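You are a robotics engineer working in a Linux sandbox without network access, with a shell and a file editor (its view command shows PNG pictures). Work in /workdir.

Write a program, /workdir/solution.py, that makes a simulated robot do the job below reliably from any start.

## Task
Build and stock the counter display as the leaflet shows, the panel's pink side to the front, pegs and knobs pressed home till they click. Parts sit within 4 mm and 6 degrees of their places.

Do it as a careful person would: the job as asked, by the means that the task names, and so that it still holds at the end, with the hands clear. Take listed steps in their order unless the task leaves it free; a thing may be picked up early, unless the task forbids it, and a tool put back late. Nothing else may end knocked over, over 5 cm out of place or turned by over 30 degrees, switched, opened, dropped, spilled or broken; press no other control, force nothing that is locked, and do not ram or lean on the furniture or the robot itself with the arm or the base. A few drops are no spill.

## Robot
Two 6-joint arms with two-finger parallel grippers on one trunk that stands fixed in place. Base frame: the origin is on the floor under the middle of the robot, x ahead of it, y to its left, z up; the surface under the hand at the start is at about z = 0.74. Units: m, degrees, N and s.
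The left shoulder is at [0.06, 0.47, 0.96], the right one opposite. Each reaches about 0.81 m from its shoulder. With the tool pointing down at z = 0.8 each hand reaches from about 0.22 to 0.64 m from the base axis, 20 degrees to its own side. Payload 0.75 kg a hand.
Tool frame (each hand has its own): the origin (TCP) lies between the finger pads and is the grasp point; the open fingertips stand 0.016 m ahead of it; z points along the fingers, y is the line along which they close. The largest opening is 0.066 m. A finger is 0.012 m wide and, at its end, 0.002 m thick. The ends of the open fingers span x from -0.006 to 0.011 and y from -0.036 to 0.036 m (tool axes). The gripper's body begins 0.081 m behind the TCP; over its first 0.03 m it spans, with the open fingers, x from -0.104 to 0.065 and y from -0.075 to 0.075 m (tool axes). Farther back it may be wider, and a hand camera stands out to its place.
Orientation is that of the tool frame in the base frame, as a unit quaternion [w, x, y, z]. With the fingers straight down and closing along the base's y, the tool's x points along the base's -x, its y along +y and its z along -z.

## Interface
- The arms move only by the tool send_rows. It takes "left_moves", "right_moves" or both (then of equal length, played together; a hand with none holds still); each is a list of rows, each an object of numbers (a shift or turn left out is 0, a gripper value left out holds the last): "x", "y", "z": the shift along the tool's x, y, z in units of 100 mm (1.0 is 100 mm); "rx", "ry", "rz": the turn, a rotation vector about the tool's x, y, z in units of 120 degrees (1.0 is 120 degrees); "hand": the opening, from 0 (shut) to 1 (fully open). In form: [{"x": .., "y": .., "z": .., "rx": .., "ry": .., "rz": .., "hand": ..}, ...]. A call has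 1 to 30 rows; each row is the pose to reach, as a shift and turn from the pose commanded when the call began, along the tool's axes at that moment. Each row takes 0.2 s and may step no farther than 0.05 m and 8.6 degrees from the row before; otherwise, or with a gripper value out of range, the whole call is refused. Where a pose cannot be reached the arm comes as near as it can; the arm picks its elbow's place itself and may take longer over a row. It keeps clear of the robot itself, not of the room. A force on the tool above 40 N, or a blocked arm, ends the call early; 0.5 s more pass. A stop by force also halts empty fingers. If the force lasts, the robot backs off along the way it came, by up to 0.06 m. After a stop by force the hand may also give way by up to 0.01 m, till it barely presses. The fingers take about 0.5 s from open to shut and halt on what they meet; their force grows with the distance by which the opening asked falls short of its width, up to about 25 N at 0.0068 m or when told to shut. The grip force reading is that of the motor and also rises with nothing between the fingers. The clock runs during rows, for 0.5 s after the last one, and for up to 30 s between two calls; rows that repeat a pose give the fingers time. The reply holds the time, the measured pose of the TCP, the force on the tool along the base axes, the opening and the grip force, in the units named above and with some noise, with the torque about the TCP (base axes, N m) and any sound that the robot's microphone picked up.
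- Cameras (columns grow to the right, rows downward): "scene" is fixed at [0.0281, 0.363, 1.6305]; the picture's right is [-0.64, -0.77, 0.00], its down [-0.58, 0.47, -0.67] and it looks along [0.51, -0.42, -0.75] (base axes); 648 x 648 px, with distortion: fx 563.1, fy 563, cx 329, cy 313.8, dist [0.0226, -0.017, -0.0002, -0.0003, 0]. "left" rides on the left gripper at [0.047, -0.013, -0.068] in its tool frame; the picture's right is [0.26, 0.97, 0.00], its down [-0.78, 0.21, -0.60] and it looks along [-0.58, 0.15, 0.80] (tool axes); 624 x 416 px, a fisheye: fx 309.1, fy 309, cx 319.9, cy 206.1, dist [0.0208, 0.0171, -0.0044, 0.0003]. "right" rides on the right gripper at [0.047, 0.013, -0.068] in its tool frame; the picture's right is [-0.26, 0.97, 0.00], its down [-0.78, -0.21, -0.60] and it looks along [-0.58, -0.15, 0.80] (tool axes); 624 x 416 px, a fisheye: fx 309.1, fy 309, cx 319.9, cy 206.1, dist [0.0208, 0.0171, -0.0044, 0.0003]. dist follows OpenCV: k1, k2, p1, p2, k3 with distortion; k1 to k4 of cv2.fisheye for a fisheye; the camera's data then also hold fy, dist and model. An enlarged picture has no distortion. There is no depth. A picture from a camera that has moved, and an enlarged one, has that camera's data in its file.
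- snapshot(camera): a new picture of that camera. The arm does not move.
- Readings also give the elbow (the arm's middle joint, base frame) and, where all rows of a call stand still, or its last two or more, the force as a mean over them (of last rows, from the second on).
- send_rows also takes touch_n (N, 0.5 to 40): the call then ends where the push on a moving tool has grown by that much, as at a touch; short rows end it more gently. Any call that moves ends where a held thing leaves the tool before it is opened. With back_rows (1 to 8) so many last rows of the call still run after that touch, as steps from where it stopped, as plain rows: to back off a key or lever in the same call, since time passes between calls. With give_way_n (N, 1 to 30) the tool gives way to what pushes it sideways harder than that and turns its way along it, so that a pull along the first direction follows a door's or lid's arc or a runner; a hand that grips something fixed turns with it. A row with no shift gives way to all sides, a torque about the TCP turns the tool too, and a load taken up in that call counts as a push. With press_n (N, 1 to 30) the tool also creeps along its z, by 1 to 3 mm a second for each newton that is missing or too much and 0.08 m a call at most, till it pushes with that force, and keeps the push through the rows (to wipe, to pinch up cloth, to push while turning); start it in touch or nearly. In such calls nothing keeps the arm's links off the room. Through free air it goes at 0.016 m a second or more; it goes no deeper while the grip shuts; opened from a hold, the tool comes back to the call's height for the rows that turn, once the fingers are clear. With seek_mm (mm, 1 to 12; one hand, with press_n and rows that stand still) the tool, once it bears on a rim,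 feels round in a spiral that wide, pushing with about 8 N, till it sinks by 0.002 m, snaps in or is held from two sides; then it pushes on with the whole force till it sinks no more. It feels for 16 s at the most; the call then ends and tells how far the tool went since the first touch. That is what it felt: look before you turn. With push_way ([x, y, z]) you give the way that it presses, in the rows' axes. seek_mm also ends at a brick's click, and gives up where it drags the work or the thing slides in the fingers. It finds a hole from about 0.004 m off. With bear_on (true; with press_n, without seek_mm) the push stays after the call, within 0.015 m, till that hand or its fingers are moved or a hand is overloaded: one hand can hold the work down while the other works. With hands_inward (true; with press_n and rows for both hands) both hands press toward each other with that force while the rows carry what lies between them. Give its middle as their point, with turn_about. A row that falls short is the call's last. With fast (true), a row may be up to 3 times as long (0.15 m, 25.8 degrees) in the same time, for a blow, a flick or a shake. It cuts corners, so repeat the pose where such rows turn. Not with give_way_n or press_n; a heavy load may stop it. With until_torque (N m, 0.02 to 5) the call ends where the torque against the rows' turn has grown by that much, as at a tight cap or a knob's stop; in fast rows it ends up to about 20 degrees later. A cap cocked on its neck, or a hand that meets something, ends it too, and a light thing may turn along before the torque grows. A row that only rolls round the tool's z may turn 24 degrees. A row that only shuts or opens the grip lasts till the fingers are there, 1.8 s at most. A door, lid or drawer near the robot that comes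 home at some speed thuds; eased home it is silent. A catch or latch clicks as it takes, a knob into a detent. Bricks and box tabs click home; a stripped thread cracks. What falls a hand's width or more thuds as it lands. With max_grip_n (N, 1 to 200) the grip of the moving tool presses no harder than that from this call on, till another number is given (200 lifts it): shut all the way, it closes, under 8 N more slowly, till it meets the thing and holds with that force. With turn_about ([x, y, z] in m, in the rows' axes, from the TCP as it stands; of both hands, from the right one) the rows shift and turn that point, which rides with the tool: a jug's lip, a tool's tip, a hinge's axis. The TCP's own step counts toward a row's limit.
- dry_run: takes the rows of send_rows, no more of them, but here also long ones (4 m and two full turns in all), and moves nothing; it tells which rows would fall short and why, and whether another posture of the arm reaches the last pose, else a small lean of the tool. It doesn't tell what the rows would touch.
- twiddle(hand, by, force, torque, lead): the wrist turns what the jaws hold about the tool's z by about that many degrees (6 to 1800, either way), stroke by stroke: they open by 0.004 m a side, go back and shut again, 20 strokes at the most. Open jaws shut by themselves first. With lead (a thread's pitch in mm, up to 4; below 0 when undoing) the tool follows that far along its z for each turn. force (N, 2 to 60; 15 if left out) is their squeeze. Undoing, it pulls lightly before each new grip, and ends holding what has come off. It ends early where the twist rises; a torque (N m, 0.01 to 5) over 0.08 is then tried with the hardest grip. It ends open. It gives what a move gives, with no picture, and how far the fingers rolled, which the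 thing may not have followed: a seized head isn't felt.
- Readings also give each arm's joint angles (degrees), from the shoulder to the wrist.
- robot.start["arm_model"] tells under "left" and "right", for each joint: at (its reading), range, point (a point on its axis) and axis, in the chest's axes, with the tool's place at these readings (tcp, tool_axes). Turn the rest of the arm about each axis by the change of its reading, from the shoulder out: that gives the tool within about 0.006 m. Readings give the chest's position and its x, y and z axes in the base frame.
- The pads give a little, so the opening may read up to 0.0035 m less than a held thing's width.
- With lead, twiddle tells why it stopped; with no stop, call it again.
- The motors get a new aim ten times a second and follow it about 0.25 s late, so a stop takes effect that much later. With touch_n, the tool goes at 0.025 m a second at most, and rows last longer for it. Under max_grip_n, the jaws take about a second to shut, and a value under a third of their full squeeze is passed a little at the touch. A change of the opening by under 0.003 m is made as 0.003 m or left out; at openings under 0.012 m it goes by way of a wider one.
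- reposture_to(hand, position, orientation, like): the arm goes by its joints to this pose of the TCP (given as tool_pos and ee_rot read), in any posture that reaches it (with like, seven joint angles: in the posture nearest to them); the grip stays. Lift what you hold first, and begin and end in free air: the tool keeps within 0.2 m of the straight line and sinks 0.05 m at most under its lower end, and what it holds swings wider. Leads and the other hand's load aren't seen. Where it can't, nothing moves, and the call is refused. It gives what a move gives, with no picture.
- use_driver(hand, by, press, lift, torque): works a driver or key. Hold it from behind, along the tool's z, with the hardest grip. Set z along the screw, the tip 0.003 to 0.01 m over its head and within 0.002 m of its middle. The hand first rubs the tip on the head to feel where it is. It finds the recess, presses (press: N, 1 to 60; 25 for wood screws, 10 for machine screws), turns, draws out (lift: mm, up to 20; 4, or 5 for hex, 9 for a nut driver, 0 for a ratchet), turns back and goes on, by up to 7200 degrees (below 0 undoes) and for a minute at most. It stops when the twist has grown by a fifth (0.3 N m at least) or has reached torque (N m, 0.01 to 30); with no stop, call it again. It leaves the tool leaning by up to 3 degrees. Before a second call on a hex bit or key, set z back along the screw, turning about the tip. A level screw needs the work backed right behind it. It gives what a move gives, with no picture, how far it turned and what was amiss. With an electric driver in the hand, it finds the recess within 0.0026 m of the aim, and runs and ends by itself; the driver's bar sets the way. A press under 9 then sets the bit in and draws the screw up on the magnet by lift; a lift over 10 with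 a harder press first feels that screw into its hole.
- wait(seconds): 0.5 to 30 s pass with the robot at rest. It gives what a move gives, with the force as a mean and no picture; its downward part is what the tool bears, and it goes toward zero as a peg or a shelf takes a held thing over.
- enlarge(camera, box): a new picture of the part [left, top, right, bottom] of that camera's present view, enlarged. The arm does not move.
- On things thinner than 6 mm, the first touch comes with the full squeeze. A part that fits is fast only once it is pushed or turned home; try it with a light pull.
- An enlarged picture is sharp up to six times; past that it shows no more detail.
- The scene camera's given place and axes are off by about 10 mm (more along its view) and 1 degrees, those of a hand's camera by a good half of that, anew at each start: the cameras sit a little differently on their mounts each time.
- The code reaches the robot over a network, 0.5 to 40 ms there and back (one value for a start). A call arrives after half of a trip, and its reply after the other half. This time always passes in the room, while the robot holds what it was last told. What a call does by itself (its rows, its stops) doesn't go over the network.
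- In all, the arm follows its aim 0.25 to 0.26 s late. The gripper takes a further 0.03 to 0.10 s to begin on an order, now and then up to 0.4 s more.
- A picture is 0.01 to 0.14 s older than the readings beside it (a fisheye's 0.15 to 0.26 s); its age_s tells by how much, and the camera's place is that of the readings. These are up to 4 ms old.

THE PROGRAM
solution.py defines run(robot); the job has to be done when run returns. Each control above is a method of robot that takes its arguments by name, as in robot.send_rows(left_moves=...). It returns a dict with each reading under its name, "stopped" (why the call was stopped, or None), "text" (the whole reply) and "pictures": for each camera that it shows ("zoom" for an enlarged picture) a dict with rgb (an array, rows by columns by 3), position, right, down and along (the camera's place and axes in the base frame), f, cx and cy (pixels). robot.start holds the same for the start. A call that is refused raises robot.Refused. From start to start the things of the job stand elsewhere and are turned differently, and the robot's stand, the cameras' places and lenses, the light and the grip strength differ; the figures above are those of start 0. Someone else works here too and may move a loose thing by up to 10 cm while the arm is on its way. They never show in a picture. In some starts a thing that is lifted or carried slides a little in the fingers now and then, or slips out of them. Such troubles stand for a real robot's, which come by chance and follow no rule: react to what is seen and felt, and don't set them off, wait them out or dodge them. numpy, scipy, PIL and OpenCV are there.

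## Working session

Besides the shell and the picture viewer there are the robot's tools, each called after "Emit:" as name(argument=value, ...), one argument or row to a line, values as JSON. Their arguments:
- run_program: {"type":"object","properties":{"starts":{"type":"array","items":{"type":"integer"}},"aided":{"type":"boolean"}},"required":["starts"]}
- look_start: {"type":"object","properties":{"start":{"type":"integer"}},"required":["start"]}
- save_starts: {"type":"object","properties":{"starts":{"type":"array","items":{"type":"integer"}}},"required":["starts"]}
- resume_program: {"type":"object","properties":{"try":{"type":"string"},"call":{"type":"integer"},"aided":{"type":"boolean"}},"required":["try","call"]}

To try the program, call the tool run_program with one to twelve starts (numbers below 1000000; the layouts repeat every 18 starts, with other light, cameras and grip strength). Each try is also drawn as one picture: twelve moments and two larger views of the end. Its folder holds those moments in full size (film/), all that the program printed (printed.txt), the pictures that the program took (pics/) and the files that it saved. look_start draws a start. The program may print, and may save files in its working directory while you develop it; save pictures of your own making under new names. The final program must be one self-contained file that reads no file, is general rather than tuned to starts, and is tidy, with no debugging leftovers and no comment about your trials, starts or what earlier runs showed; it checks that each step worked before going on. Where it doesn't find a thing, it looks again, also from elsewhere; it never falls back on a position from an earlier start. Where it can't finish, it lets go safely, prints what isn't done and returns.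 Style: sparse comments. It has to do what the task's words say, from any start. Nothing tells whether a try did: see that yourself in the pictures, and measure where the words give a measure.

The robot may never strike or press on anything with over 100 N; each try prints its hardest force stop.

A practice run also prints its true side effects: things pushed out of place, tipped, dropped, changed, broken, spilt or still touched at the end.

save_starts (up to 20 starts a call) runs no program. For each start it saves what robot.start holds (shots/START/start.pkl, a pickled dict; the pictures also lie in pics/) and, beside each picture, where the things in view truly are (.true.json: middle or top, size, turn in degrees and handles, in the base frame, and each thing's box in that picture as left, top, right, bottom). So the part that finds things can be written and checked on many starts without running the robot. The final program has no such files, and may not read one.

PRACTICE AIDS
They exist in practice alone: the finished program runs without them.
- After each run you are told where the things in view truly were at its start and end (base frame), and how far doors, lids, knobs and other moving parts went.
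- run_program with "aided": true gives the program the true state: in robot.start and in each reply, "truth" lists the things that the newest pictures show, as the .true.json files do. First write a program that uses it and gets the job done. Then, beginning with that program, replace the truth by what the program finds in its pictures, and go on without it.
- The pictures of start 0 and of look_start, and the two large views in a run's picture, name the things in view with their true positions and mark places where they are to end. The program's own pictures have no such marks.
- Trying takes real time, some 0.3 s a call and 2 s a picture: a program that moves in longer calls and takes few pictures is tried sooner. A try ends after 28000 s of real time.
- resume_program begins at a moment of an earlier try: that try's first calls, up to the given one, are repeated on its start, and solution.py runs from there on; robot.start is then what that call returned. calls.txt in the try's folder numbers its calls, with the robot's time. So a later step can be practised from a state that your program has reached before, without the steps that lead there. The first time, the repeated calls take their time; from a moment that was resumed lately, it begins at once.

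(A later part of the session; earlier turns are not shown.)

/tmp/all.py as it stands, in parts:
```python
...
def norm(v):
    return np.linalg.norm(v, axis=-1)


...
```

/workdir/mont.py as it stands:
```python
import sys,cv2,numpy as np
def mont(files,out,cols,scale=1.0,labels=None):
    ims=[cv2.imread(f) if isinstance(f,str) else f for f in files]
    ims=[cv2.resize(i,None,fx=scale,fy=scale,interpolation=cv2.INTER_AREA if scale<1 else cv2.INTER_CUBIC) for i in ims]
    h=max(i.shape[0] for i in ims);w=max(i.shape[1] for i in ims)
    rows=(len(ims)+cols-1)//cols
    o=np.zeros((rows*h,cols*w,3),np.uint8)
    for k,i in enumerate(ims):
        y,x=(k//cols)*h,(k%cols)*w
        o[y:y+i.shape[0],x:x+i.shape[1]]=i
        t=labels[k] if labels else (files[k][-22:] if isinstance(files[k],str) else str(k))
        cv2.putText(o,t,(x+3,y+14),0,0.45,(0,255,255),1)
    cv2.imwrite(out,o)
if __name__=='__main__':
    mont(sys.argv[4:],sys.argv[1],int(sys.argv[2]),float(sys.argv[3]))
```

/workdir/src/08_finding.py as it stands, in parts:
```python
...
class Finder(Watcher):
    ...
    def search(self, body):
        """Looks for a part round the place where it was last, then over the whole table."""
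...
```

```bash
cd /workdir; s(){ echo "=== $1"; ./lg $1 | grep -v "^#.*snapshot\|^#.*enlarge\|out of sight\|eased\|   see" | grep -B$3 -A$4 "^#$2 " | cut -c1-${5:-200}; }; s 071_start58 896 8 6; s 071_start72 895 10 14; s 071_start72 998 8 8;  s 071_start70 261 22 2; s 071_start67 241 10 2; s 071_start67 755 10 2
```

```text
=== 071_start58
#891 {'right': 7} [0.3464, -0.5347, 0.7755] F[3.8, 0.5, 5.9] w0.056 g0.0 
#892 {'right': 2} [0.3467, -0.5354, 0.7741] F[-7.0, 0.5, 6.0] w0.056 g0.0 
  > at black tub [0.1 0.2 0.5][-0.0 -0.1 0.1] [3 21 127 22 44 43]
#893 {'right': 1} [0.347, -0.535, 0.774] F[4.6, 1.1, 0.0] w0.0402 g33.2 
#894 {'right': 4} [0.3478, -0.5349, 0.7809] F[5.6, -1.8, -9.7] w0.0402 g32.9 
  > lift 0 [0.8 -0.1 6.9]
#895 {'right': 4} [0.3482, -0.5342, 0.7883] F[2.6, -0.2, -9.2] w0.04 g32.8 
  > lift 0 [1.1 0.5 14.3]
#896 {'right': 8} [0.3472, -0.5332, 0.8185] F[-0.4, -0.9, -0.2] w0.0 g24.2  stopped in row 8 (right hand): the held thing left the tool; the commanded pose is now the measured one
the black tub is not where it was
#897 reposture_to {'hand': 'left'} [0.3803, -0.093, 1.0101] F[1.8, -2.4, -1.3] w0.0426 g0.0 
#898 {'left': 20} [0.2734, 0.4525, 1.0678] F[2.0, 0.7, 1.1] w0.0426 g0.1 
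#899 reposture_to {'hand': 'right'} [0.3468, -0.5331, 0.8186] F[1.9, -0.7, -0.5] w0.0 g25.3 
#900 {'right': 9} [0.2823, -0.5185, 0.896] F[4.6, -0.3, -1.3] w0.0 g25.3 
#901 {'right': 1} [0.2821, -0.5185, 0.8959] F[5.27, -0.34, -1.04] w0.0659 g0.0 
=== 071_start72
#889 {'left': 7} [0.3042, 0.2655, 0.7832] F[-0.7, 0.3, 5.1] w0.0561 g0.1 
#890 {'left': 2} [0.3033, 0.2658, 0.7827] F[5.4, -5.7, -6.7] w0.0561 g0.0 
  > at black tub [0.2 -0.2 0.3][-0.0 0.1 0.0] [54 19 131 -40 37 114]
#891 {'left': 1} [0.3033, 0.2658, 0.7829] F[0.4, -0.2, 0.6] w0.0401 g28.7 
#892 {'left': 4} [0.3034, 0.2653, 0.791] F[3.9, -3.9, -8.7] w0.0401 g27.8 
  > lift 0 [0.2 -0.7 8.1]
#893 {'left': 4} [0.3032, 0.2658, 0.7988] F[4.2, -4.9, -9.0] w0.0401 g28.0 
  > lift 0 [0.1 -0.4 15.9]
#894 {'left': 8} [0.3009, 0.2691, 0.8266] F[-1.4, 1.1, -9.2] w0.0401 g28.1 
  > lift 0 [-2.0 2.2 43.6]
#895 {'left': 14} [0.2841, 0.1359, 0.917] F[-0.9, 4.5, -1.7] w0.0 g21.2  stopped in row 5 (left hand): the held thing left the tool; the commanded pose is now the measured one
the black tub is not where it was
#896 reposture_to {'hand': 'right'} [0.4006, -0.2189, 1.0105] F[-0.7, -1.6, -2.2] w0.066 g0.0 
#897 {'right': 26} [0.2718, -0.4412, 1.073] F[3.6, 0.4, 3.9] w0.066 g0.0 
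#898 reposture_to {'hand': 'left'} [0.2843, 0.1357, 0.9172] F[-0.1, -3.6, -1.3] w0.0 g22.0 
#899 {'left': 17} [0.2353, 0.2018, 0.9491] F[4.9, -7.9, 1.0] w0.0 g21.7 
#900 {'left': 1} [0.2349, 0.2011, 0.9494] F[1.63, -2.66, -0.56] w0.066 g0.1 
#902 {'left': 20} [0.2, 0.1103, 0.9745] F[0.6, -3.6, 0.9] w0.066 g0.1 
#904 {'left': 25} [0.3088, 0.2248, 0.9127] F[-1.9, -0.8, -0.2] w0.066 g0.2 
GRASP black tub left [0.0 0.0 -18.0] z [0.17 -0.30 -0.94] x [-0.47 0.81 -0.34] -0.2
#906 {'left': 24} [0.2743, 0.2362, 0.8187] F[8.7, -7.0, -5.0] w0.0558 g0.1 
#907 {'left': 10} [0.2758, 0.2261, 0.8162] F[-1.8, -1.5, -1.0] w0.0558 g0.2 
#909 {'left': 6} [0.2783, 0.2202, 0.7943] F[-4.0, 5.6, 5.3] w0.0558 g0.1 
the black tub is not where it was
#911 {'right': 6} [0.2696, -0.4409, 1.0711] F[-2.8, -0.1, -6.2] w0.066 g0.1 
=== 071_start72
  > at green tub [-0.5 -0.3 0.1][0.3 -0.3 -0.1] [-32 19 131 2 50 1]
#994 {'right': 1} [0.2654, -0.3491, 0.7764] F[-3.3, -1.0, 0.0] w0.0405 g28.2 
#995 {'right': 4} [0.2645, -0.3495, 0.784] F[0.0, -0.9, -9.4] w0.0405 g28.2 
  > lift 0 [-0.8 -0.6 7.6]
#996 {'right': 4} [0.2645, -0.3495, 0.7914] F[1.1, 1.0, -9.8] w0.0405 g28.0 
  > lift 0 [-0.6 -0.7 15.0]
#997 {'right': 8} [0.2668, -0.3484, 0.8232] F[-2.1, -0.6, -9.9] w0.0405 g28.3 
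  > lift 0 [2.1 -0.3 46.6]
#998 {'right': 30} [0.2813, -0.2703, 0.8721] F[1.4, 0.4, 0.8] w0.0 g20.1  stopped in row 5 (right hand): the held thing left the tool; the commanded pose is now the measured one
the green tub is not where it was
#999 reposture_to {'hand': 'left'} [0.2426, 0.1724, 0.8823] F[-0.5, 0.9, -2.7] w0.066 g0.0 
#1000 {'left': 26} [0.2592, 0.4601, 1.0647] F[-3.2, 1.5, -8.2] w0.066 g0.1 
#1001 reposture_to {'hand': 'right'} [0.281, -0.2706, 0.8719] F[-4.1, -4.1, -3.1] w0.0 g20.0 
#1002 {'right': 14} [0.243, -0.3368, 0.9359] F[-1.2, 2.5, -3.6] w0.0 g19.4 
#1003 {'right': 1} [0.2432, -0.3368, 0.936] F[-1.15, 1.11, -2.0] w0.066 g0.0 
#1005 {'right': 14} [0.3367, -0.3402, 0.9345] F[4.5, 1.3, 1.8] w0.066 g0.0 
#1007 {'right': 23} [0.2098, -0.235, 0.9407] F[0.0, 0.8, -2.7] w0.066 g0.0 
=== 071_start70
#241 {'left': 1} [0.7244, 0.2612, 0.8957] F[18.1, -4.4, -3.3] w0.0043 g32.4
  > pull 0.4 7.4 [-12.1 7.6 20.8] 0.0043 [18 -4 -3]
#242 {'left': 1} [0.715, 0.2652, 0.9009] F[-12.6, 1.4, -5.1] w0.0043 g33.2
  > pull -0.5 11.0 [-22.4 11.1 25.8] 0.0043 [-13 1 -5]
#243 {'left': 1} [0.7146, 0.2664, 0.9037] F[3.8, -0.3, -6.6] w0.0043 g33.2
  > pull -0.2 11.0 [-22.9 12.4 28.5] 0.0043 [4 -0 -7]
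#244 {'left': 1} [0.7165, 0.2636, 0.9201] F[5.4, -0.3, -2.9] w0.0042 g33.0
  > pull 1.8 11.0 [-20.9 9.3 45.3] 0.0042 [5 -0 -3]
  > taken panel aside [384.8 238.4 1.6 386.9 238.7 1.6] gaps [-164.5 -154.4] sd [8.06 8.16 8.52] tilt [22.9 -2.0 0.9]
#245 {'left': 23} [0.6796, 0.2693, 0.965] F[29.2, -4.5, 1.5] w0.0042 g33.2
#246 reposture_to {'hand': 'left'} [0.6796, 0.2692, 0.9652] F[-1.0, 0.5, -3.5] w0.0042 g32.1
#247 {'left': 20} [0.3879, 0.0239, 1.1145] F[-8.2, 9.0, -10.0] w0.0042 g32.9
#248 {'right': 23} [0.2974, -0.0408, 1.0315] F[-2.4, -1.0, -2.9] w0.066 g0.0
  > regarded panel aside [-0.3 2.2 0.0 -2.7 2.3 0.0] gaps [22.5 10.2] sd [0.94 0.92 0.61] tilt [-0.7 2.6 -0.5]
#251 {'left': 6} [0.3863, 0.0255, 1.1028] F[16.4, -18.1, 8.7] w0.0042 g32.6
  > seen panel aside [-0.3 -1.7 -0.0 -1.4 -1.7 -0.0] gaps [4.3 3.7] sd [0.63 0.68 0.42] tilt [0.1 0.1 -0.2]
#254 {'left': 3} [0.3872, 0.027, 1.1007] F[15.7, -17.3, 8.5] w0.0042 g33.2
#255 {'left': 8} [0.3879, 0.0272, 1.0909] F[16.0, -17.3, 5.4] w0.0042 g33.1
  > pecked panel aside [0.2 0.3 0.0 0.6 0.3 0.0] gaps [-7.4 -8.6] sd [0.68 0.70 0.47] tilt [-0.1 0.3 0.1]
  > seen panel aside [-0.2 -0.0 -0.0 0.2 0.0 0.0] gaps [-7.1 -8.5] sd [0.66 0.70 0.44] tilt [-0.2 0.3 0.1]
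#258 {'left': 11} [0.3864, 0.0287, 1.0448] F[2.2, -2.9, 5.4] w0.0042 g32.9
  > seen panel aside [0.4 1.8 0.0 0.4 1.8 0.0] gaps [-53.9 -55.2] sd [0.53 0.51 0.35] tilt [0.3 0.3 0.0]
#261 {'left': 11} [0.3872, 0.0278, 1.007] F[-1.8, 1.1, -1.7] w0.0 g18.8 heard: thud stopped in row 8 (left hand): the held thing left the tool; the commanded pose is now the measured one
the panel is not where it was
#262 reposture_to {'hand': 'right'} [0.2973, -0.0409, 1.0323] F[0.4, -0.1, -2.6] w0.066 g0.1
=== 071_start67
#236 {'left': 1} [0.7368, 0.2087, 0.8851] F[-9.2, 2.1, -8.4] w0.0104 g33.0
  > pull 2.7 0.0 [-1.8 -0.5 2.0] 0.0104 [-9 2 -8]
#237 {'left': 1} [0.7371, 0.2087, 0.8855] F[33.5, -8.6, -5.7] w0.0104 g33.1
  > pull 2.8 0.0 [-1.5 -0.5 2.4] 0.0104 [34 -9 -6]
#238 {'left': 1} [0.7382, 0.2087, 0.8896] F[-10.5, 1.5, -8.9] w0.0104 g33.3
  > pull 3.5 0.0 [-0.3 -0.4 6.5] 0.0104 [-10 2 -9]
#239 {'left': 1} [0.7333, 0.2097, 0.8888] F[12.0, -4.3, -6.9] w0.0094 g33.3
  > pull 2.6 2.0 [-5.7 0.4 5.5] 0.0094 [12 -4 -7]
#240 {'left': 1} [0.7359, 0.2104, 0.8995] F[-2.4, 0.0, -6.3] w0.0103 g0.1
  > pull 3.8 2.0 [-2.9 1.0 16.3] 0.0103 [-2 0 -6]
#241 {'left': 2} [0.7358, 0.2122, 0.9034] F[-21.7, 6.3, -0.5] w0.0 g23.3 stopped in row 1 (left hand): the held thing left the tool; the commanded pose is now the measured one
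  > pull -0.1 10.0 [-2.9 2.8 20.2] 0.0 [-22 6 -0]
the panel is not where it was
=== 071_start67
#748 {'left': 2} [0.6918, 0.2221, 0.7917] F[29.4, -7.4, -7.1] w0.05 g0.0
#749 {'left': 2} [0.6963, 0.2222, 0.8014] F[-7.6, 0.6, -5.5] w0.05 g0.1
#750 {'left': 2} [0.6941, 0.2238, 0.7938] F[-4.3, 1.6, 1.6] w0.05 g0.0
#751 {'left': 2} [0.698, 0.2199, 0.8068] F[-15.2, 3.2, -2.4] w0.05 g0.1
  > at header [7.7 -5.8 -5.9][0.7 0.1 0.2] [14 67 34 31 55 98]
#752 {'left': 1} [0.6963, 0.2189, 0.8064] F[-14.0, 4.6, 1.9] w0.0049 g33.7
#753 {'left': 1} [0.6954, 0.2186, 0.8075] F[5.3, -0.5, -6.7] w0.0043 g33.0
  > pull 1.9 0.0 [-1.0 -0.2 1.1] 0.0043 [5 -0 -7]
#754 {'left': 1} [0.6953, 0.2186, 0.8078] F[-5.3, 0.9, -7.3] w0.0043 g32.7
  > pull 2.3 0.0 [-1.1 -0.3 1.4] 0.0043 [-5 1 -7]
#755 {'left': 1} [0.7007, 0.2169, 0.8204] F[-5.2, 0.8, 1.1] w0.0 g23.8 stopped in row 1 (left hand): the held thing left the tool; the commanded pose is now the measured one
  > pull 3.1 0.0 [4.7 -2.1 14.2] 0.0 [-5 1 1]
the header is not where it was
```

```bash
cd /workdir; grep -l "left the tool" runs/*/log.txt | while read f; do echo "$f: $(awk '/^STEP/{s=$2} /left the tool/{printf "%s(%s) ",s,$1}' $f)"; done; echo; for f in runs/069*/log.txt runs/070*/log.txt runs/071*/log.txt; do echo "$f $(awk '/^STEP/{s=$2} /^#.*send_rows/{ if (match($0,/ w[0-9.]+ g[0-9.]+/)) { t=substr($0,RSTART,RLENGTH); split(t,a,/ [wg]/); w=a[2];g=a[3]; if (pg>20 && g<12 && w<=pw+0.002 && $0 ~ side) printf "%s(%s w%s g%s) ",s,$1,w,g; pg=g;pw=w; side=($0 ~ /left/)?"left":"right" } }' $f)"; done | grep "(" | cut -c1-200; grep -h "tracked" runs/071*/log.txt | wc -l
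```

```text
runs/030_start3/log.txt: panel(#200) 
runs/031_start3/log.txt: panel(#193) panel(#236) panel(#252) 
runs/035_start10/log.txt: (#37) 
runs/035_start16/log.txt: (#37) 
runs/035_start5/log.txt: (#32) 
runs/035_start7/log.txt: (#32) 
runs/035_start8/log.txt: (#36) 
runs/037_start10/log.txt: (#73) 
runs/038_start5/log.txt: (#45) (#86) 
runs/040_start7/log.txt: (#46) 
runs/043_start7/log.txt: panel(#170) 
runs/044_start7/log.txt: panel(#185) 
runs/045_start7/log.txt: panel(#180) 
runs/047_start7/log.txt: panel(#182) 
runs/050_start7/log.txt: panel(#217) 
runs/070_start51/log.txt: panel(#246) 
runs/070_start62/log.txt: panel(#291) 
runs/071_start53/log.txt: panel(#259) 
runs/071_start54/log.txt: panel(#258) 
runs/071_start58/log.txt: blacktub(#896) 
runs/071_start67/log.txt: panel(#241) header(#755) 
runs/071_start70/log.txt: panel(#261) 
runs/071_start72/log.txt: blacktub(#895) greentub(#998) 

runs/070_start61/log.txt redcard(#574 w0.0016 g0.5) 
runs/071_start67/log.txt panel(#240 w0.0103 g0.1) 
runs/071_start72/log.txt header(#713 w0.0058 g0.3) 
60
```

```bash
cd /workdir; cat > /tmp/sl.py <<'E'
import re,glob,sys
for f in sorted(glob.glob('/workdir/runs/069*/log.txt')+glob.glob('/workdir/runs/07*/log.txt')):
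    step='';out=[]
    for l in open(f):
        if l.startswith('STEP'): step=l.split()[1]
        m=re.search(r'> regarded (.*) aside \[(.*?)\] gaps \[(.*?)\].*tilt \[(.*?)\]',l)
        if m:
            a=[float(x) for x in m[2].split()];g=[float(x) for x in m[3].split()];t=[float(x) for x in m[4].split()]
            want=50 if 'post' in m[1] else 26 if m[1] in('panel','header') else 20
            if 'panel' in m[1] or 'header' in m[1]: continue
            if max(map(abs,a))>9 or abs(g[0]-want)>9 : out.append('%s%s%s'%(step,[round(x) for x in a],[round(x) for x in g]))
    print(f[14:25],' '.join(out).replace(', ',',')[:250])
E
python3 /tmp/sl.py
```

```text
069_start51 
069_start52 
069_start53 
069_start54 
069_start56 
069_start57 
069_start59 
069_start60 
069_start61 
069_start62 
069_start64 
069_start66 
070_start51 bluecard[0,-1,2][-14]
070_start52 
070_start53 rightpost[2,6,0][41] leftpost[1,1,0][40] leftpost[2,0,0][-7] leftpost[2,-2,0][-2] leftpost[1,-4,0][-2]
070_start54 
070_start56 blacktub[0,3,0][5]
070_start57 
070_start59 leftpost[-2,1,0][26] leftpost[0,-1,0][28]
070_start60 
070_start61 yellowcard[0,1,0][-14]
070_start62 blacktub[-1,0,0][5]
070_start64 bluecard[0,0,-2][-8] bluecard[0,0,2][3]
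070_start66 leftpost[-2,0,0][24] leftpost[1,0,0][6] leftpost[1,-2,0][0] leftpost[1,1,0][19] blacktub[5,-2,0][7]
071_start52 
071_start53 
071_start54 
071_start55 peg1[0,-2,0][4]
071_start57 
071_start58 
071_start63 
071_start65 
071_start67 peg1[0,1,1][5] peg1[0,-1,0][-2] peg1[0,-1,0][6] peg1[0,-1,-1][-2]
071_start68 bluecard[0,1,10][18] blacktub[-4,-2,0][3]
071_start70 
071_start72 
```

```bash
cd /workdir; t(){ ./lg $1 | awk -v s="STEP $2" '$0 ~ "^STEP"{f=($0 ~ s)} f' ; }; t 071_start53 header | grep "> \(seen\|pecked\|regarded\|left\|tracked\)\|^the\|GRASP" | sed 's/header //; s/ sd \[[^]]*\]//; s/-0.0 /0 /g' | cut -c1-130 | head -40; echo; t 071_start65 header | grep "> \(seen\|pecked\|regarded\|left\|tracked\)\|^the\|GRASP" | sed 's/header //; s/ sd \[[^]]*\]//; s/-0.0 /0 /g' | cut -c1-130 | head -40; for f in runs/071*/log.txt; do echo -n "$(grep -c 'pecked panel' $f)/$(grep -c 'pecked header' $f) "; done
```

```text
GRASP left [-20.8 3.2 -10.4] z [0.56 0.27 -0.78] x [0.81 0.01 0.59] -5.79
  > regarded aside [1.4 1.6 0.0 3.1 1.7 0.0] gaps [21.0 20.1] tilt [2.2 0.2 0.3]
  > seen aside [1.1 0.0 0.0 1.8 0.0 0.0] gaps [3.5 2.7] tilt [-0.1 0.2 0.1]
  > pecked aside [0.5 -0.5 0.0 0.3 -0.5 0.0] gaps [-5.1 -4.1] tilt [0.2 -0.2 -0.0]
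  > seen aside [0.7 -1.9 0.0 1.2 -1.7 0.0] gaps [-8.7 1.1] tilt [-0.1 -2.1 0.1]
  > seen aside [-0.7 -0.5 0 -0.5 -0.4 -0.0] gaps [6.4 7.2] tilt [-0.2 -0.2 0.1]
  > pecked aside [0.1 -1.4 0.0 -0.5 -1.4 -0.0] gaps [-6.9 -4.5] tilt [0 -0.5 -0.1]
  > seen aside [0.4 -2.1 0.0 0.9 -1.8 0.0] gaps [-10.6 1.2] tilt [-0.3 -2.5 0.1]
  > seen aside [0.7 -0.9 0.0 -0.9 -0.9 -0.0] gaps [5.3 6.3] tilt [-0.2 -0.2 -0.4]
  > pecked aside [0.2 -1.0 0.0 0.0 -1.0 0.0] gaps [-6.2 -3.8] tilt [-0.1 -0.5 -0.0]
  > seen aside [0.5 -1.8 0.0 0.9 -1.5 0.0] gaps [-9.7 1.1] tilt [-0.2 -2.3 0.1]
  > seen aside [0.6 -1.3 0.0 -0.9 -1.3 -0.0] gaps [6.2 8.6] tilt [-0.1 -0.5 -0.3]
  > pecked aside [1.3 -0.9 0.0 0.3 -1.0 0.0] gaps [-4.1 -2.7] tilt [0.4 -0.3 -0.2]
  > seen aside [1.5 -1.2 0.0 1.0 -1.1 0.0] gaps [-6.5 0.9] tilt [0.3 -1.6 -0.1]
  > seen aside [-0.2 -1.2 0 -0.9 -1.2 -0.0] gaps [5.8 6.9] tilt [-0.1 -0.2 -0.1]
  > pecked aside [1.0 -1.1 0.0 -0.1 -1.1 0.0] gaps [-3.8 -2.7] tilt [0.2 -0.2 -0.2]
  > seen aside [1.2 -1.4 0.0 0.4 -1.3 0.0] gaps [-6.2 0.7] tilt [0.1 -1.5 -0.2]
  > seen aside [1.0 -1.9 0.0 -0.5 -1.9 -0.0] gaps [8.0 10.6] tilt [0.2 -0.5 -0.3]
  > pecked aside [0.9 -1.2 0.0 0.3 -1.2 0.0] gaps [-6.1 -2.9] tilt [0.1 -0.7 -0.1]
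  > seen aside [1.2 -1.6 0.0 0.8 -1.5 0.0] gaps [-8.7 0.8] tilt [0.1 -2.0 -0.1]
  > seen aside [1.0 -1.5 0.0 1.8 -1.4 0.0] gaps [7.9 10.3] tilt [0.3 -0.5 0.2]
  > pecked aside [0.3 -1.6 0.0 2.1 -1.5 0.0] gaps [-5.4 -2.8] tilt [0 -0.5 0.4]
  > seen aside [0.9 -2.1 0.0 2.6 -1.9 0.0] gaps [-7.8 0.6] tilt [-0.1 -1.8 0.4]
the does not go in
  > regarded aside [-2.2 -1.5 0.0 0.9 -1.4 0.0] gaps [27.7 27.2] tilt [1.6 0.1 0.7]
  > seen aside [0.3 -1.0 0.0 -0.2 -1.1 0.0] gaps [5.6 5.5] tilt [-0.1 0.0 -0.1]
  > pecked aside [0.3 -0.8 0.0 -0.2 -0.8 0.0] gaps [-4.6 -2.8] tilt [0.2 -0.4 -0.1]
  > seen aside [0.4 -1.5 0.0 1.4 -1.4 0.0] gaps [-7.2 0.5] tilt [0.2 -1.6 0.2]
  > seen aside [0.6 -0.7 0.0 0.1 -0.7 0.0] gaps [4.4 4.2] tilt [-0.2 0.0 -0.1]
  > pecked aside [0 -0.1 0.0 -0.4 -0.1 0.0] gaps [-6.4 -5.9] tilt [0.1 -0.1 -0.1]
  > seen aside [0.5 -0.3 0.0 -0.6 -0.4 0.0] gaps [-6.3 -5.5] tilt [0.0 -0.2 -0.2]
  > seen aside [0.6 0 0.0 -2.1 -0.1 -0.0] gaps [-54.2 -54.9] tilt [0.2 0.1 -0.6]
  > left 1.0 223 [0 -0.1 -2.8][0.1 0.2 -0.1]

GRASP left [-11.1 2.3 -10.4] z [0.62 0.29 -0.73] x [-0.76 0.00 -0.65] -5.55
  > regarded aside [0.3 1.8 0.0 3.4 1.7 0.0] gaps [26.5 23.3] tilt [1.2 0.7 0.7]
  > tracked [0.55 80.75] [0.79 117.86]
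  > seen aside [6.5 2.0 0.0 -6.4 2.5 -0.0] gaps [3.8 7.6] tilt [-1.8 -0.8 -2.7]
  > pecked aside [-0.5 -1.8 0 0.3 -1.8 -0.0] gaps [-5.3 -3.3] tilt [-0.1 -0.4 0.2]
  > seen aside [-0.7 -4.0 0 1.2 -3.6 -0.0] gaps [-12.0 2.4] tilt [0.1 -3.0 0.4]
  > seen aside [0.1 -1.1 0 -1.1 -1.1 -0.0] gaps [6.0 7.1] tilt [0.2 -0.2 -0.2]
  > pecked aside [0.0 -1.0 0 1.0 -1.0 0.0] gaps [-6.4 -3.5] tilt [0.1 -0.6 0.2]
  > seen aside [0.1 -3.0 0 1.1 -2.7 -0.0] gaps [-11.4 2.2] tilt [0.2 -2.9 0.2]
  > tracked [0.48 12.00] [0.75 20.24]
  > seen aside [0.6 -0.6 0 1.2 -0.6 0.0] gaps [6.9 9.4] tilt [0.3 -0.5 0.1]
  > pecked aside [0.1 -1.4 0 1.2 -1.4 -0.0] gaps [-5.7 -3.2] tilt [0.2 -0.5 0.2]
  > seen aside [-0.3 -3.3 0 1.5 -3.0 -0.0] gaps [-10.8 2.1] tilt [0.3 -2.7 0.4]
  > seen aside [-0.3 0.5 0.0 0.3 0.5 0.0] gaps [5.3 4.9] tilt [-0.1 0.1 0.1]
  > pecked aside [1.5 -1.1 0.0 1.1 -1.1 0.0] gaps [-5.5 -3.9] tilt [0.4 -0.3 -0.1]
  > seen aside [1.8 -3.1 0 1.2 -2.8 -0.0] gaps [-10.2 1.8] tilt [0.4 -2.5 -0.1]
  > tracked [0.50 11.88] [0.73 19.00]
  > seen aside [1.7 0.1 0.0 2.0 0.1 0.0] gaps [6.1 8.1] tilt [0.0 -0.4 0.1]
  > pecked aside [0.0 -1.4 0 1.1 -1.4 -0.0] gaps [-6.2 -4.2] tilt [0.3 -0.4 0.2]
  > seen aside [0.2 -3.5 0 0.9 -3.2 -0.0] gaps [-11.3 1.9] tilt [0.4 -2.8 0.2]
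  > seen aside [0.1 -0.1 0.0 0.2 -0.1 0.0] gaps [6.0 8.0] tilt [0.2 -0.4 0.0]
  > pecked aside [0.5 -1.0 0 0.9 -1.0 -0.0] gaps [-5.5 -3.1] tilt [0.3 -0.5 0.1]
  > seen aside [0.8 -2.6 0 1.0 -2.4 -0.0] gaps [-9.5 1.6] tilt [0.3 -2.3 0.1]
  > seen aside [-1.0 -0.2 0 -1.0 -0.2 -0.0] gaps [6.0 5.9] tilt [0.2 0.0 -0.0]
  > pecked aside [0.9 -1.0 0 1.6 -1.0 0.0] gaps [-6.9 -5.3] tilt [0.3 -0.3 0.2]
  > seen aside [1.1 -3.8 0 1.2 -3.4 -0.0] gaps [-12.9 1.8] tilt [0.2 -3.1 0.0]
the does not go in
  > regarded aside [-2.7 -3.6 0 4.9 -3.6 0.0] gaps [26.3 26.8] tilt [0.5 -0.1 1.6]
  > tracked [0.57 48.00] [0.93 81.54]
  > seen aside [3.1 2.7 0.0 -8.2 3.2 -0.0] gaps [6.0 8.7] tilt [-1.1 -0.5 -2.4]
  > seen aside [0.5 1.1 0.0 1.0 1.1 0.0] gaps [6.5 7.8] tilt [-0.2 -0.3 0.1]
  > pecked aside [0.8 -0.4 0.0 0.9 -0.4 0.0] gaps [-2.2 -0.4] tilt [0.5 -0.4 0.0]
  > tracked [0.28 14.00] [0.89 51.37]
  > regarded aside [-0.2 -4.5 0 7.7 -4.5 -0.0] gaps [-5.9 0.8] tilt [2.0 -1.4 1.7]
  > seen aside [-0.2 -4.5 0 7.7 -4.5 -0.0] gaps [-5.9 0.8] tilt [2.0 -1.4 1.7]
  > seen aside [-0.4 -0.4 0 -0.4 -0.4 -0.0] gaps [6.2 8.0] tilt [-0.2 -0.4 0.0]
  > pecked aside [-0.3 -1.1 0 0.9 -1.1 -0.0] gaps [-3.5 -0.9] tilt [0.3 -0.6 0.3]
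  > tracked [0.59 33.65] [0.91 53.45]
  > seen aside [-0.2 -2.3 0 3.7 -2.2 -0.0] gaps [-5.7 1.3] tilt [1.1 -1.5 0.9]
  > seen aside [0.6 1.1 0.0 0.1 1.1 0.0] gaps [7.2 6.8] tilt [0.1 0.1 -0.1]
1/1 1/9 13/0 1/1 1/2 1/1 1/1 1/10 1/1 2/1 1/0 1/1 
```

```bash
cd /workdir; cat > /tmp/pk.py <<'E'
import re,glob,sys,collections
for f in sorted(glob.glob('/workdir/runs/%s*/log.txt'%sys.argv[1])):
    step='';c=collections.OrderedDict();t={}
    for l in open(f):
        if l.startswith('STEP'): step=l.split()[1];c[step]=0
        if '> pecked' in l: c[step]+=1
    print(f[14:25],' '.join('%s:%d'%(k[:7],v) for k,v in c.items() if v>1))
E
python3 /tmp/pk.py 071; t(){ ./lg $1 | awk -v s="STEP $2" '$0 ~ "^STEP"{f=($0 ~ s)} f' ; }; for a in "071_start53 peg1" "071_start63 peg1" "071_start68 peg2"; do echo == $a; t $a | grep "> \(seen\|pecked\|regarded\|left\|tracked\|press\|braced\)\|^the\|GRASP" | sed 's/peg //; s/ sd \[[^]]*\]//; s/-0.0 /0 /g' | cut -c1-130 | awk '/press/{n++; if(n%3!=1)next} {print}' | head -26; done
```

```text
071_start52 leftkno:2
071_start53 rightpo:3 peg1:2 header:9 blacktu:4
071_start54 leftpos:2 panel:13
071_start55 
071_start57 header:2 leftkno:2 rightkn:2 blacktu:2
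071_start58 leftpos:2 peg1:3
071_start63 peg1:5 peg4:2
071_start65 header:10
071_start67 rightpo:2 leftpos:2 peg1:2 yellowc:2
071_start68 rightpo:3 leftpos:6 panel:2 peg2:2
071_start70 
071_start72 leftpos:2 leftkno:3 rightkn:2
== 071_start53 peg1
GRASP right [0.0 -3.0 -22.6] z [0.00 -0.97 0.26] x [0.00 0.26 0.97] -0.08
  > regarded aside [0.0 -1.6 2.9] gaps [19.3] tilt [1.2 0.4 2.0]
  > seen aside [0.3 -6.9 -1.6] gaps [3.6] tilt [-1.0 0.5 0.1]
  > pecked aside [0 0.5 0.1] gaps [-3.6] tilt [0.0 0.1 0.0]
  > seen aside [0 0.7 0.5] gaps [-2.8] tilt [-1.1 0.7 0.6]
GRASP brace [-79.0 5.7 -18.0] [0.76 -0.59 -0.28] -0.09
  > braced [-0.7 -1.6 -0.4][0 -0.1 0.3] [25 48 77 72 90 -45]
  > press 2.0 2.0 [-0.2 1.7 -1.3] [-0.2 0.0 0.1] [-11 -15 0] [20 -6 -7] [3.0 7.7 20.5]
  > press 9.5 9.5 [-0.6 1.8 -1.5] [-0.6 0.4 1.3] [-21 -20 -1] [10 -1 -2] [4.9 10.1 26.9]
  > press 17.0 17.0 [-1.2 2.4 -1.4] [-1.5 1.2 2.1] [-14 2 5] [25 -5 -2] [-5.5 1.4 -0.7]
the does not click
  > regarded aside [0.0 -1.2 1.6] gaps [24.4] tilt [-1.0 0.4 -0.3]
  > seen aside [0.0 -0.8 -0.1] gaps [7.8] tilt [-0.6 0.6 -0.7]
  > pecked aside [0 0.9 0.1] gaps [-2.7] tilt [0.2 0.0 0.1]
  > seen aside [0 0.7 0.3] gaps [1.2] tilt [-2.2 1.2 0.3]
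GRASP brace [-93.0 5.7 -31.0] [0.62 -0.59 -0.52] 0.06
  > braced [-0.8 -1.6 -2.1][-0.1 -0.2 0.4] [26 46 72 57 89 -26]
  > press 2.0 2.0 [0.3 0 -0.3] [-0.3 -0.1 0.1] [-12 -19 0] [21 -9 -6] [3.7 8.3 24.6]
  > press 9.5 9.5 [1.5 0.3 -0.3] [-0.6 0.8 1.1] [-17 -16 1] [14 -3 -2] [1.6 7.2 20.6]
  > left 0.86 192 [-0.5 -0.2 -0.1][-1.0 0.1 0.0]
== 071_start63 peg1
GRASP right [0.0 -3.0 -22.9] z [0.00 -0.98 0.17] x [0.00 0.17 0.98] -0.33
  > regarded aside [0.0 -1.3 3.0] gaps [12.1] tilt [0.8 -0.9 0.5]
  > seen aside [-0.2 2.6 2.2] gaps [4.3] tilt [-1.3 0.7 0.3]
  > pecked aside [-0.1 1.4 0.6] gaps [-2.6] tilt [0.3 0.3 -0.1]
  > seen aside [-0.1 1.8 0.1] gaps [0.3] tilt [-1.1 1.1 -0.1]
  > seen aside [0 0.9 2.2] gaps [6.2] tilt [1.2 -0.2 0.0]
  > pecked aside [-0.2 2.5 0.3] gaps [-1.4] tilt [0.4 0.2 -0.1]
  > seen aside [-0.1 2.4 0.4] gaps [1.8] tilt [-1.1 1.3 0.0]
  > seen aside [0.0 -0.6 0.7] gaps [5.1] tilt [0.4 -1.2 0.0]
  > pecked aside [0 0.3 0.5] gaps [-1.8] tilt [0.4 0.0 -0.2]
  > seen aside [0.0 -0.1 0.9] gaps [1.4] tilt [-1.3 0.9 -0.2]
GRASP brace [-93.0 5.8 -31.0] [0.64 -0.67 -0.37] 0.08
  > braced [-0.4 -0.7 -1.6][0.0 -0.3 0.4] [25 49 74 61 92 -36]
  > press 2.0 2.0 [-0.2 1.3 0.3] [0.0 0 0.1] [-8 -8 1] [18 -7 -7] [3.4 3.8 16.3]
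  > press 9.5 9.5 [0 1.5 0.2] [-0.5 0.5 1.0] [-8 1 5] [15 -3 -3] [-2.4 0.2 2.6]
  > press 17.0 17.0 [0.1 1.6 -0.1] [-0.3 1.6 1.5] [-16 -4 5] [17 -0 -4] [-4.4 4.3 6.4]
the does not click
  > regarded aside [0.1 -1.9 1.9] gaps [21.7] tilt [-2.2 0.2 0.9]
  > seen aside [-0.1 1.9 1.6] gaps [5.8] tilt [-0.4 0.2 -0.4]
  > pecked aside [-0.1 1.9 0.8] gaps [-1.9] tilt [0.1 -0.1 0.0]
  > seen aside [-0.1 2.0 0.7] gaps [1.4] tilt [-1.0 1.0 0.1]
  > seen aside [0.1 -0.7 1.6] gaps [5.0] tilt [0.7 -1.1 -0.3]
  > pecked aside [-0.1 0.8 -0.2] gaps [-2.3] tilt [0.3 0 -0.1]
  > seen aside [-0.1 0.8 -0.6] gaps [1.2] tilt [-1.1 0.9 -0.1]
GRASP brace [-93.0 5.8 -31.0] [0.64 -0.67 -0.37] 0.06
  > braced [-0.7 0.1 -1.5][0.2 -0.2 0.0] [25 50 73 62 93 -35]
== 071_start68 peg2
GRASP right [0.0 -3.0 -22.9] z [0.00 -0.98 0.17] x [0.00 -0.17 -0.98] -0.18
  > regarded aside [0 2.4 2.2] gaps [24.4] tilt [-1.2 1.7 -0.4]
  > seen aside [0.0 -1.5 -0.5] gaps [5.8] tilt [0.5 -0.5 -0.2]
  > pecked aside [0 1.1 0.6] gaps [-1.9] tilt [0.1 0 0.1]
  > seen aside [0 1.0 0.6] gaps [1.5] tilt [-2.0 0.4 -0.0]
GRASP brace [-31.0 6.2 -31.0] [0.66 -0.50 -0.56] 0.17
  > braced [1.2 -2.6 -2.2][-0.1 0.1 0.6] [33 47 69 53 82 21]
  > press 2.0 2.0 [-0.3 0.5 0.2] [-0.2 0.1 -0.0] [-12 -17 -1] [20 -11 -5] [4.3 9.4 23.6]
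  > press 9.5 9.5 [1.8 1.0 -0.3] [-2.5 -1.1 3.3] [-12 -6 2] [4 2 0] [0.6 5.5 13.9]
  > press 17.0 11.0 [3.7 1.8 -0.2] [-1.6 -1.5 4.0] [-26 -21 -3] [6 1 -3] [1.9 15.2 30.4]
the does not click
  > regarded aside [0 0.3 2.4] gaps [23.2] tilt [-1.5 -0.5 0.2]
  > seen aside [0 1.1 0.3] gaps [6.6] tilt [-0.3 0.3 -0.8]
  > pecked aside [0 0.4 0.0] gaps [-3.6] tilt [0.3 0.1 -0.2]
  > seen aside [0 0.3 -0.0] gaps [0.7] tilt [-1.9 0.9 -0.0]
GRASP brace [-31.0 6.2 -31.0] [0.66 -0.50 -0.56] 0.17
  > braced [-0.4 -0.5 -0.9][0 -0.2 0.1] [34 47 69 53 81 21]
  > press 2.0 2.0 [-0.2 0.9 -0.1] [-0.1 0.1 -0.1] [-16 -20 -2] [13 -8 -2] [8.8 10.5 28.6]
  > press 9.5 9.5 [1.8 1.8 -0.1] [-0.8 1.4 -0.1] [-11 -3 3] [22 -9 -3] [1.2 2.8 7.7]
  > left 0.94 211 [-0.1 0.0 -0.1][-1.0 0.4 0.0]
```

```bash
cd /workdir; cat > /tmp/at.py <<'E'
import re,glob,sys,collections,numpy as np
d=collections.defaultdict(list)
for f in sorted(glob.glob('/workdir/runs/07*/log.txt')):
    for l in open(f):
        m=re.search(r'> at (.*?) \[(.*?)\]\[(.*?)\]',l)
        if m: d[m[1].split()[-1]].append((np.linalg.norm([float(x) for x in m[2].split()]),f[14:25]))
for k,v in d.items():
    v.sort();print(k,len(v),'median %.1f'%v[len(v)//2][0],' '.join('%.1f(%s)'%(a,b[1:3]+b[-3:]) for a,b in v[-6:]))
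E
python3 /tmp/at.py; grep -c "out of reach" runs/07*/log.txt | grep -v ":0"; ./lg 071_start67 | grep -B14 "^#752 " | grep -v "snapshot" | cut -c1-140; t(){ ./lg $1 | awk -v s="STEP $2" '$0 ~ "^STEP"{f=($0 ~ s)} f' ; }; t 071_start68 leftpost | grep "> \(seen\|pecked\|regarded\|left\|tracked\|press\|braced\)\|^the\|GRASP" | sed 's/post //; s/-0.0 /0 /g' | cut -c1-130;  t 071_start53 blacktub | grep "> \(seen\|pecked\|regarded\|left\|tracked\|press\|braced\)\|^the\|GRASP" | sed 's/black tub //; s/-0.0 /0 /g' | cut -c1-130
```

```text
tub 109 median 0.8 1.6(70t59) 2.0(71t54) 2.1(70t66) 2.6(71t57) 5.7(71t63) 7.0(70t57)
base 49 median 0.8 1.0(70t53) 1.5(70t62) 1.9(70t56) 2.2(70t64) 3.7(70t61) 4.3(70t52)
post 51 median 0.8 1.1(71t55) 1.2(71t68) 1.3(71t70) 2.2(70t57) 2.6(71t72) 3.3(70t64)
panel 31 median 0.9 1.2(71t54) 1.2(71t70) 1.3(71t53) 2.6(70t51) 2.6(70t62) 3.2(70t51)
peg 77 median 0.7 1.0(71t55) 1.7(71t58) 2.1(71t67) 2.2(71t53) 2.5(70t62) 4.3(70t62)
card 81 median 0.8 1.7(70t54) 2.8(71t57) 3.4(71t65) 3.4(71t55) 3.4(70t60) 12.8(70t62)
header 21 median 0.9 1.2(71t67) 1.2(70t56) 1.7(70t59) 1.8(71t57) 4.5(70t64) 11.3(71t67)
knob 59 median 0.7 1.3(71t57) 1.4(70t66) 1.6(71t57) 1.6(70t59) 1.7(71t67) 3.9(71t72)
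#739 reposture_to {'hand': 'right'} [0.3628, -0.0703, 0.9474] F[-2.1, -2.5, -2.5] w0.0121 g0.0
#740 {'right': 25} [0.2727, -0.4514, 1.0686] F[1.5, -0.3, -1.9] w0.0121 g0.0
#741 {'left': 25} [0.6141, 0.1841, 0.8724] F[-17.8, 9.1, -1.4] w0.05 g0.1
#742 {'left': 11} [0.6816, 0.2424, 0.8356] F[-1.6, -0.3, -1.3] w0.05 g0.1
   see 0743_154_l header 0.99 204 [-0.4 -0.0 0.3][-0.4 0.0 -0.0]
#744 {'left': 6} [0.6885, 0.2337, 0.8154] F[-27.3, 6.0, 3.2] w0.05 g0.0
   see 0745_155_l header 0.99 184 [0.2 -0.1 0.3][0.1 -0.0 -0.0]
#746 {'left': 7} [0.6962, 0.2237, 0.798] F[-26.0, 6.1, 3.3] w0.05 g0.0
#747 {'left': 2} [0.6954, 0.2215, 0.7978] F[22.8, -5.6, -4.3] w0.05 g0.0
#748 {'left': 2} [0.6918, 0.2221, 0.7917] F[29.4, -7.4, -7.1] w0.05 g0.0
#749 {'left': 2} [0.6963, 0.2222, 0.8014] F[-7.6, 0.6, -5.5] w0.05 g0.1
#750 {'left': 2} [0.6941, 0.2238, 0.7938] F[-4.3, 1.6, 1.6] w0.05 g0.0
#751 {'left': 2} [0.698, 0.2199, 0.8068] F[-15.2, 3.2, -2.4] w0.05 g0.1
  > at header [7.7 -5.8 -5.9][0.7 0.1 0.2] [14 67 34 31 55 98]
#752 {'left': 1} [0.6963, 0.2189, 0.8064] F[-14.0, 4.6, 1.9] w0.0049 g33.7
GRASP left [3.9 7.0 -150.0] z [0.00 0.87 -0.50] x [0.00 -0.50 -0.87] 0.65
  > regarded aside [-4.6 1.5 0.0] gaps [43.2] sd [0.81 0.90 0.76] tilt [-0.8 0.2 -0.3]
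  > seen aside [1.3 0.5 -0.0] gaps [7.4] sd [0.45 0.61 0.53] tilt [0.2 0.1 -0.1]
  > pecked aside [0.9 -0.9 -0.0] gaps [-3.8] sd [0.51 0.66 0.58] tilt [0.3 -0.1 -0.1]
  > seen aside [0.8 -1.8 -0.0] gaps [-2.2] sd [0.45 0.58 0.47] tilt [0.4 -0.3 0.1]
  > seen aside [2.7 -1.2 -0.0] gaps [6.7] sd [0.36 0.47 0.39] tilt [0.3 -0.4 0.1]
  > pecked aside [1.2 -0.9 -0.0] gaps [-1.5] sd [0.41 0.50 0.43] tilt [0.4 0.1 -0.3]
  > seen aside [1.2 -1.4 -0.0] gaps [-1.4] sd [0.41 0.48 0.43] tilt [0.3 -0.3 -0.2]
  > seen aside [0.3 0.5 0.0] gaps [5.3] sd [0.35 0.43 0.37] tilt [0.0 0 0.1]
  > pecked aside [1.8 -0.5 -0.0] gaps [-1.3] sd [0.40 0.48 0.42] tilt [0.8 0.1 -0.2]
  > seen aside [1.1 -0.6 -0.0] gaps [-1.2] sd [0.40 0.47 0.43] tilt [0.1 0.1 -0.1]
  > seen aside [0.0 1.8 0.0] gaps [4.8] sd [0.34 0.42 0.37] tilt [0 0.5 0.1]
  > pecked aside [1.3 1.2 -0.0] gaps [-3.4] sd [0.41 0.47 0.42] tilt [0.3 0.3 0.3]
  > seen aside [0 1.0 0.0] gaps [-3.4] sd [0.42 0.52 0.44] tilt [-0.8 0.2 0.1]
  > tracked [0.55 61.44] [0.92 157.00]
  > seen aside [-0.8 1.7 0.0] gaps [7.1] sd [0.79 0.55 0.48] tilt [-1.5 1.2 -0.3]
  > pecked aside [1.7 -0.9 -0.0] gaps [-1.4] sd [0.84 0.62 0.55] tilt [0.7 -0.1 -0.0]
  > seen aside [1.3 -1.6 -0.0] gaps [-1.3] sd [0.41 0.49 0.43] tilt [0.3 -0.5 0.2]
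  > seen aside [0.0 2.2 0.0] gaps [5.2] sd [0.34 0.43 0.36] tilt [-0.1 0.6 0.1]
  > pecked aside [-0.8 2.1 0.0] gaps [-8.1] sd [0.42 0.49 0.43] tilt [-0.1 0.6 -0.1]
  > seen aside [-1.3 2.0 0.0] gaps [-8.2] sd [0.43 0.52 0.45] tilt [-0.4 0.6 -0.1]
  > seen aside [-1.0 2.5 0.0] gaps [-27.5] sd [0.48 0.62 0.86] tilt [-0.1 0.4 -0.0]
  > left 0.92 437 [-0.3 0.3 -1.7][0 0.1 0.1]
GRASP right [0.0 0.0 -18.0] z [0.63 0.13 -0.77] x [-0.75 -0.16 -0.64] -0.88
  > regarded aside [-0.1 2.8 -0.0] gaps [23.9] sd [0.74 0.77 0.58] tilt [-0.7 -0.3 -1.0]
  > seen aside [-0.5 -0.2 -0.0] gaps [5.5] sd [0.50 0.64 0.51] tilt [0.3 0 0.5]
  > pecked aside [2.2 1.8 0.0] gaps [-2.1] sd [0.56 0.67 0.54] tilt [0.4 -0.4 -0.2]
  > seen aside [1.7 1.7 0.0] gaps [-2.2] sd [0.51 0.66 0.54] tilt [0.8 -0.1 -0.1]
  > seen aside [-0.9 -0.4 -0.0] gaps [7.3] sd [0.47 0.63 0.50] tilt [0.3 0.2 0.3]
  > pecked aside [0.7 3.2 -0.0] gaps [-0.9] sd [0.53 0.66 0.54] tilt [0.5 -0.6 0.2]
  > seen aside [0.1 2.9 -0.0] gaps [-1.0] sd [0.54 0.63 0.53] tilt [0.6 0.3 0.3]
  > seen aside [-0.6 0.4 -0.0] gaps [6.8] sd [0.48 0.62 0.49] tilt [0 0.3 0.0]
  > pecked aside [1.5 4.5 -0.0] gaps [-0.5] sd [0.55 0.66 0.56] tilt [0.7 -0.6 0.3]
  > seen aside [1.0 4.5 -0.0] gaps [-0.7] sd [0.51 0.63 0.52] tilt [0.8 0.1 0.3]
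  > seen aside [0.4 0.5 -0.0] gaps [6.5] sd [0.47 0.61 0.48] tilt [0.3 0 0.2]
  > pecked aside [-0.4 -1.2 0.0] gaps [-8.6] sd [0.53 0.65 0.54] tilt [-0.2 0.4 0.1]
  > seen aside [-0.6 -1.2 0.0] gaps [-8.7] sd [0.49 0.63 0.53] tilt [0.0 0.8 0.2]
  > seen aside [-0.1 -0.8 0.0] gaps [-12.6] sd [0.49 0.64 0.54] tilt [0.0 0.6 0.2]
  > left 0.71 150 [-0.1 -0.8 -0.6][0.7 0.2 0.0]
```

```bash
cd /workdir; cat > dev/w2.py <<'E'
from lib import *
np.set_printoptions(precision=2,suppress=True,linewidth=200)
def moves(run):
    out=[]
    with open('/workdir/runs/%s/moves.pkl'%run,'rb') as f:
        while True:
            try: out.append(pickle.load(f))
            except EOFError: return out
if __name__=='__main__':
  for run,a,b in [x.split(',') for x in sys.argv[1:]]:
    print(run)
    for n,side,st,q0,c0,cm,q1,w,r,load,drift,stick in moves(run):
        if int(a)<=n<=int(b):
            rest=lambda q:q-SAG*w+drift
            print(n,st[0][:6],'moved',((q1-q0)/DEG)[:3],'cmd-rest(q0)',((cm[-1]-rest(q0))/DEG)[:3],'cmd-rest(q1)',((cm[-1]-rest(q1))/DEG)[:3],'play',((FRICTION+stick+LOAD_FRICTION*abs(w))/DEG)[:3])
E
for r in 070_start62 071_start63 070_start57 071_start65; do grep -B1 "> at \(card\|.* card\|.* tub\)" runs/$r/log.txt | awk '/^#/{n=$1} /> at/{ if ($0 ~ /\[[^]]*[3-9]\.[0-9][^]]*\]\[/ || $0 ~ /\[[^]]*1[0-9]\.[0-9][^]]*\]\[/) print "'$r'",n,$0}'; done; ./py w2.py 071_start67,744,752
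```

```text
070_start62 #682   > at blue card [-0.8 6.7 -10.9][-2.0 0.3 0.4] [-2 46 63 -19 64 -85]
071_start63 #48   > at black tub [1.9 -3.4 4.2][0.5 -0.0 -0.5] [37 58 51 7 67 -61]
070_start57 #69   > at orange tub [3.2 2.0 -5.9][-0.5 0.2 -0.0] [40 64 38 -20 68 -112]
071_start67
744 follow moved [ 0.82  4.33 -4.68] cmd-rest(q0) [ 0.89  5.85 -5.43] cmd-rest(q1) [ 0.08  1.52 -0.75] play [0.12 1.27 0.39]
746 follow moved [ 0.87  5.17 -6.97] cmd-rest(q0) [ 1.1   6.35 -6.95] cmd-rest(q1) [0.22 1.19 0.02] play [0.12 1.29 0.39]
747 settle moved [ 0.22  0.26 -0.56] cmd-rest(q0) [ 0.35 -1.03  0.77] cmd-rest(q1) [ 0.13 -1.29  1.33] play [0.12 1.29 0.39]
748 settle moved [-0.01 -0.27  1.6 ] cmd-rest(q0) [-0.16 -1.44  1.78] cmd-rest(q1) [-0.15 -1.17  0.17] play [0.12 1.28 0.39]
749 settle moved [-0.09 -0.03 -1.61] cmd-rest(q0) [-0.25 -1.33 -0.97] cmd-rest(q1) [-0.17 -1.3   0.63] play [0.12 1.29 0.4 ]
750 settle moved [-0.04  0.01  1.3 ] cmd-rest(q0) [-0.17  1.03  1.17] cmd-rest(q1) [-0.13  1.02 -0.13] play [0.12 1.28 0.39]
751 settle moved [ 0.25 -0.03 -2.22] cmd-rest(q0) [ 0.18 -1.11 -0.48] cmd-rest(q1) [-0.06 -1.08  1.74] play [0.12 1.29 0.4 ]
752 clasp moved [ 0.11 -0.04  0.04] cmd-rest(q0) [0.   0.19 0.05] cmd-rest(q1) [-0.11  0.23  0.01] play [0.12 1.29 0.4 ]
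```

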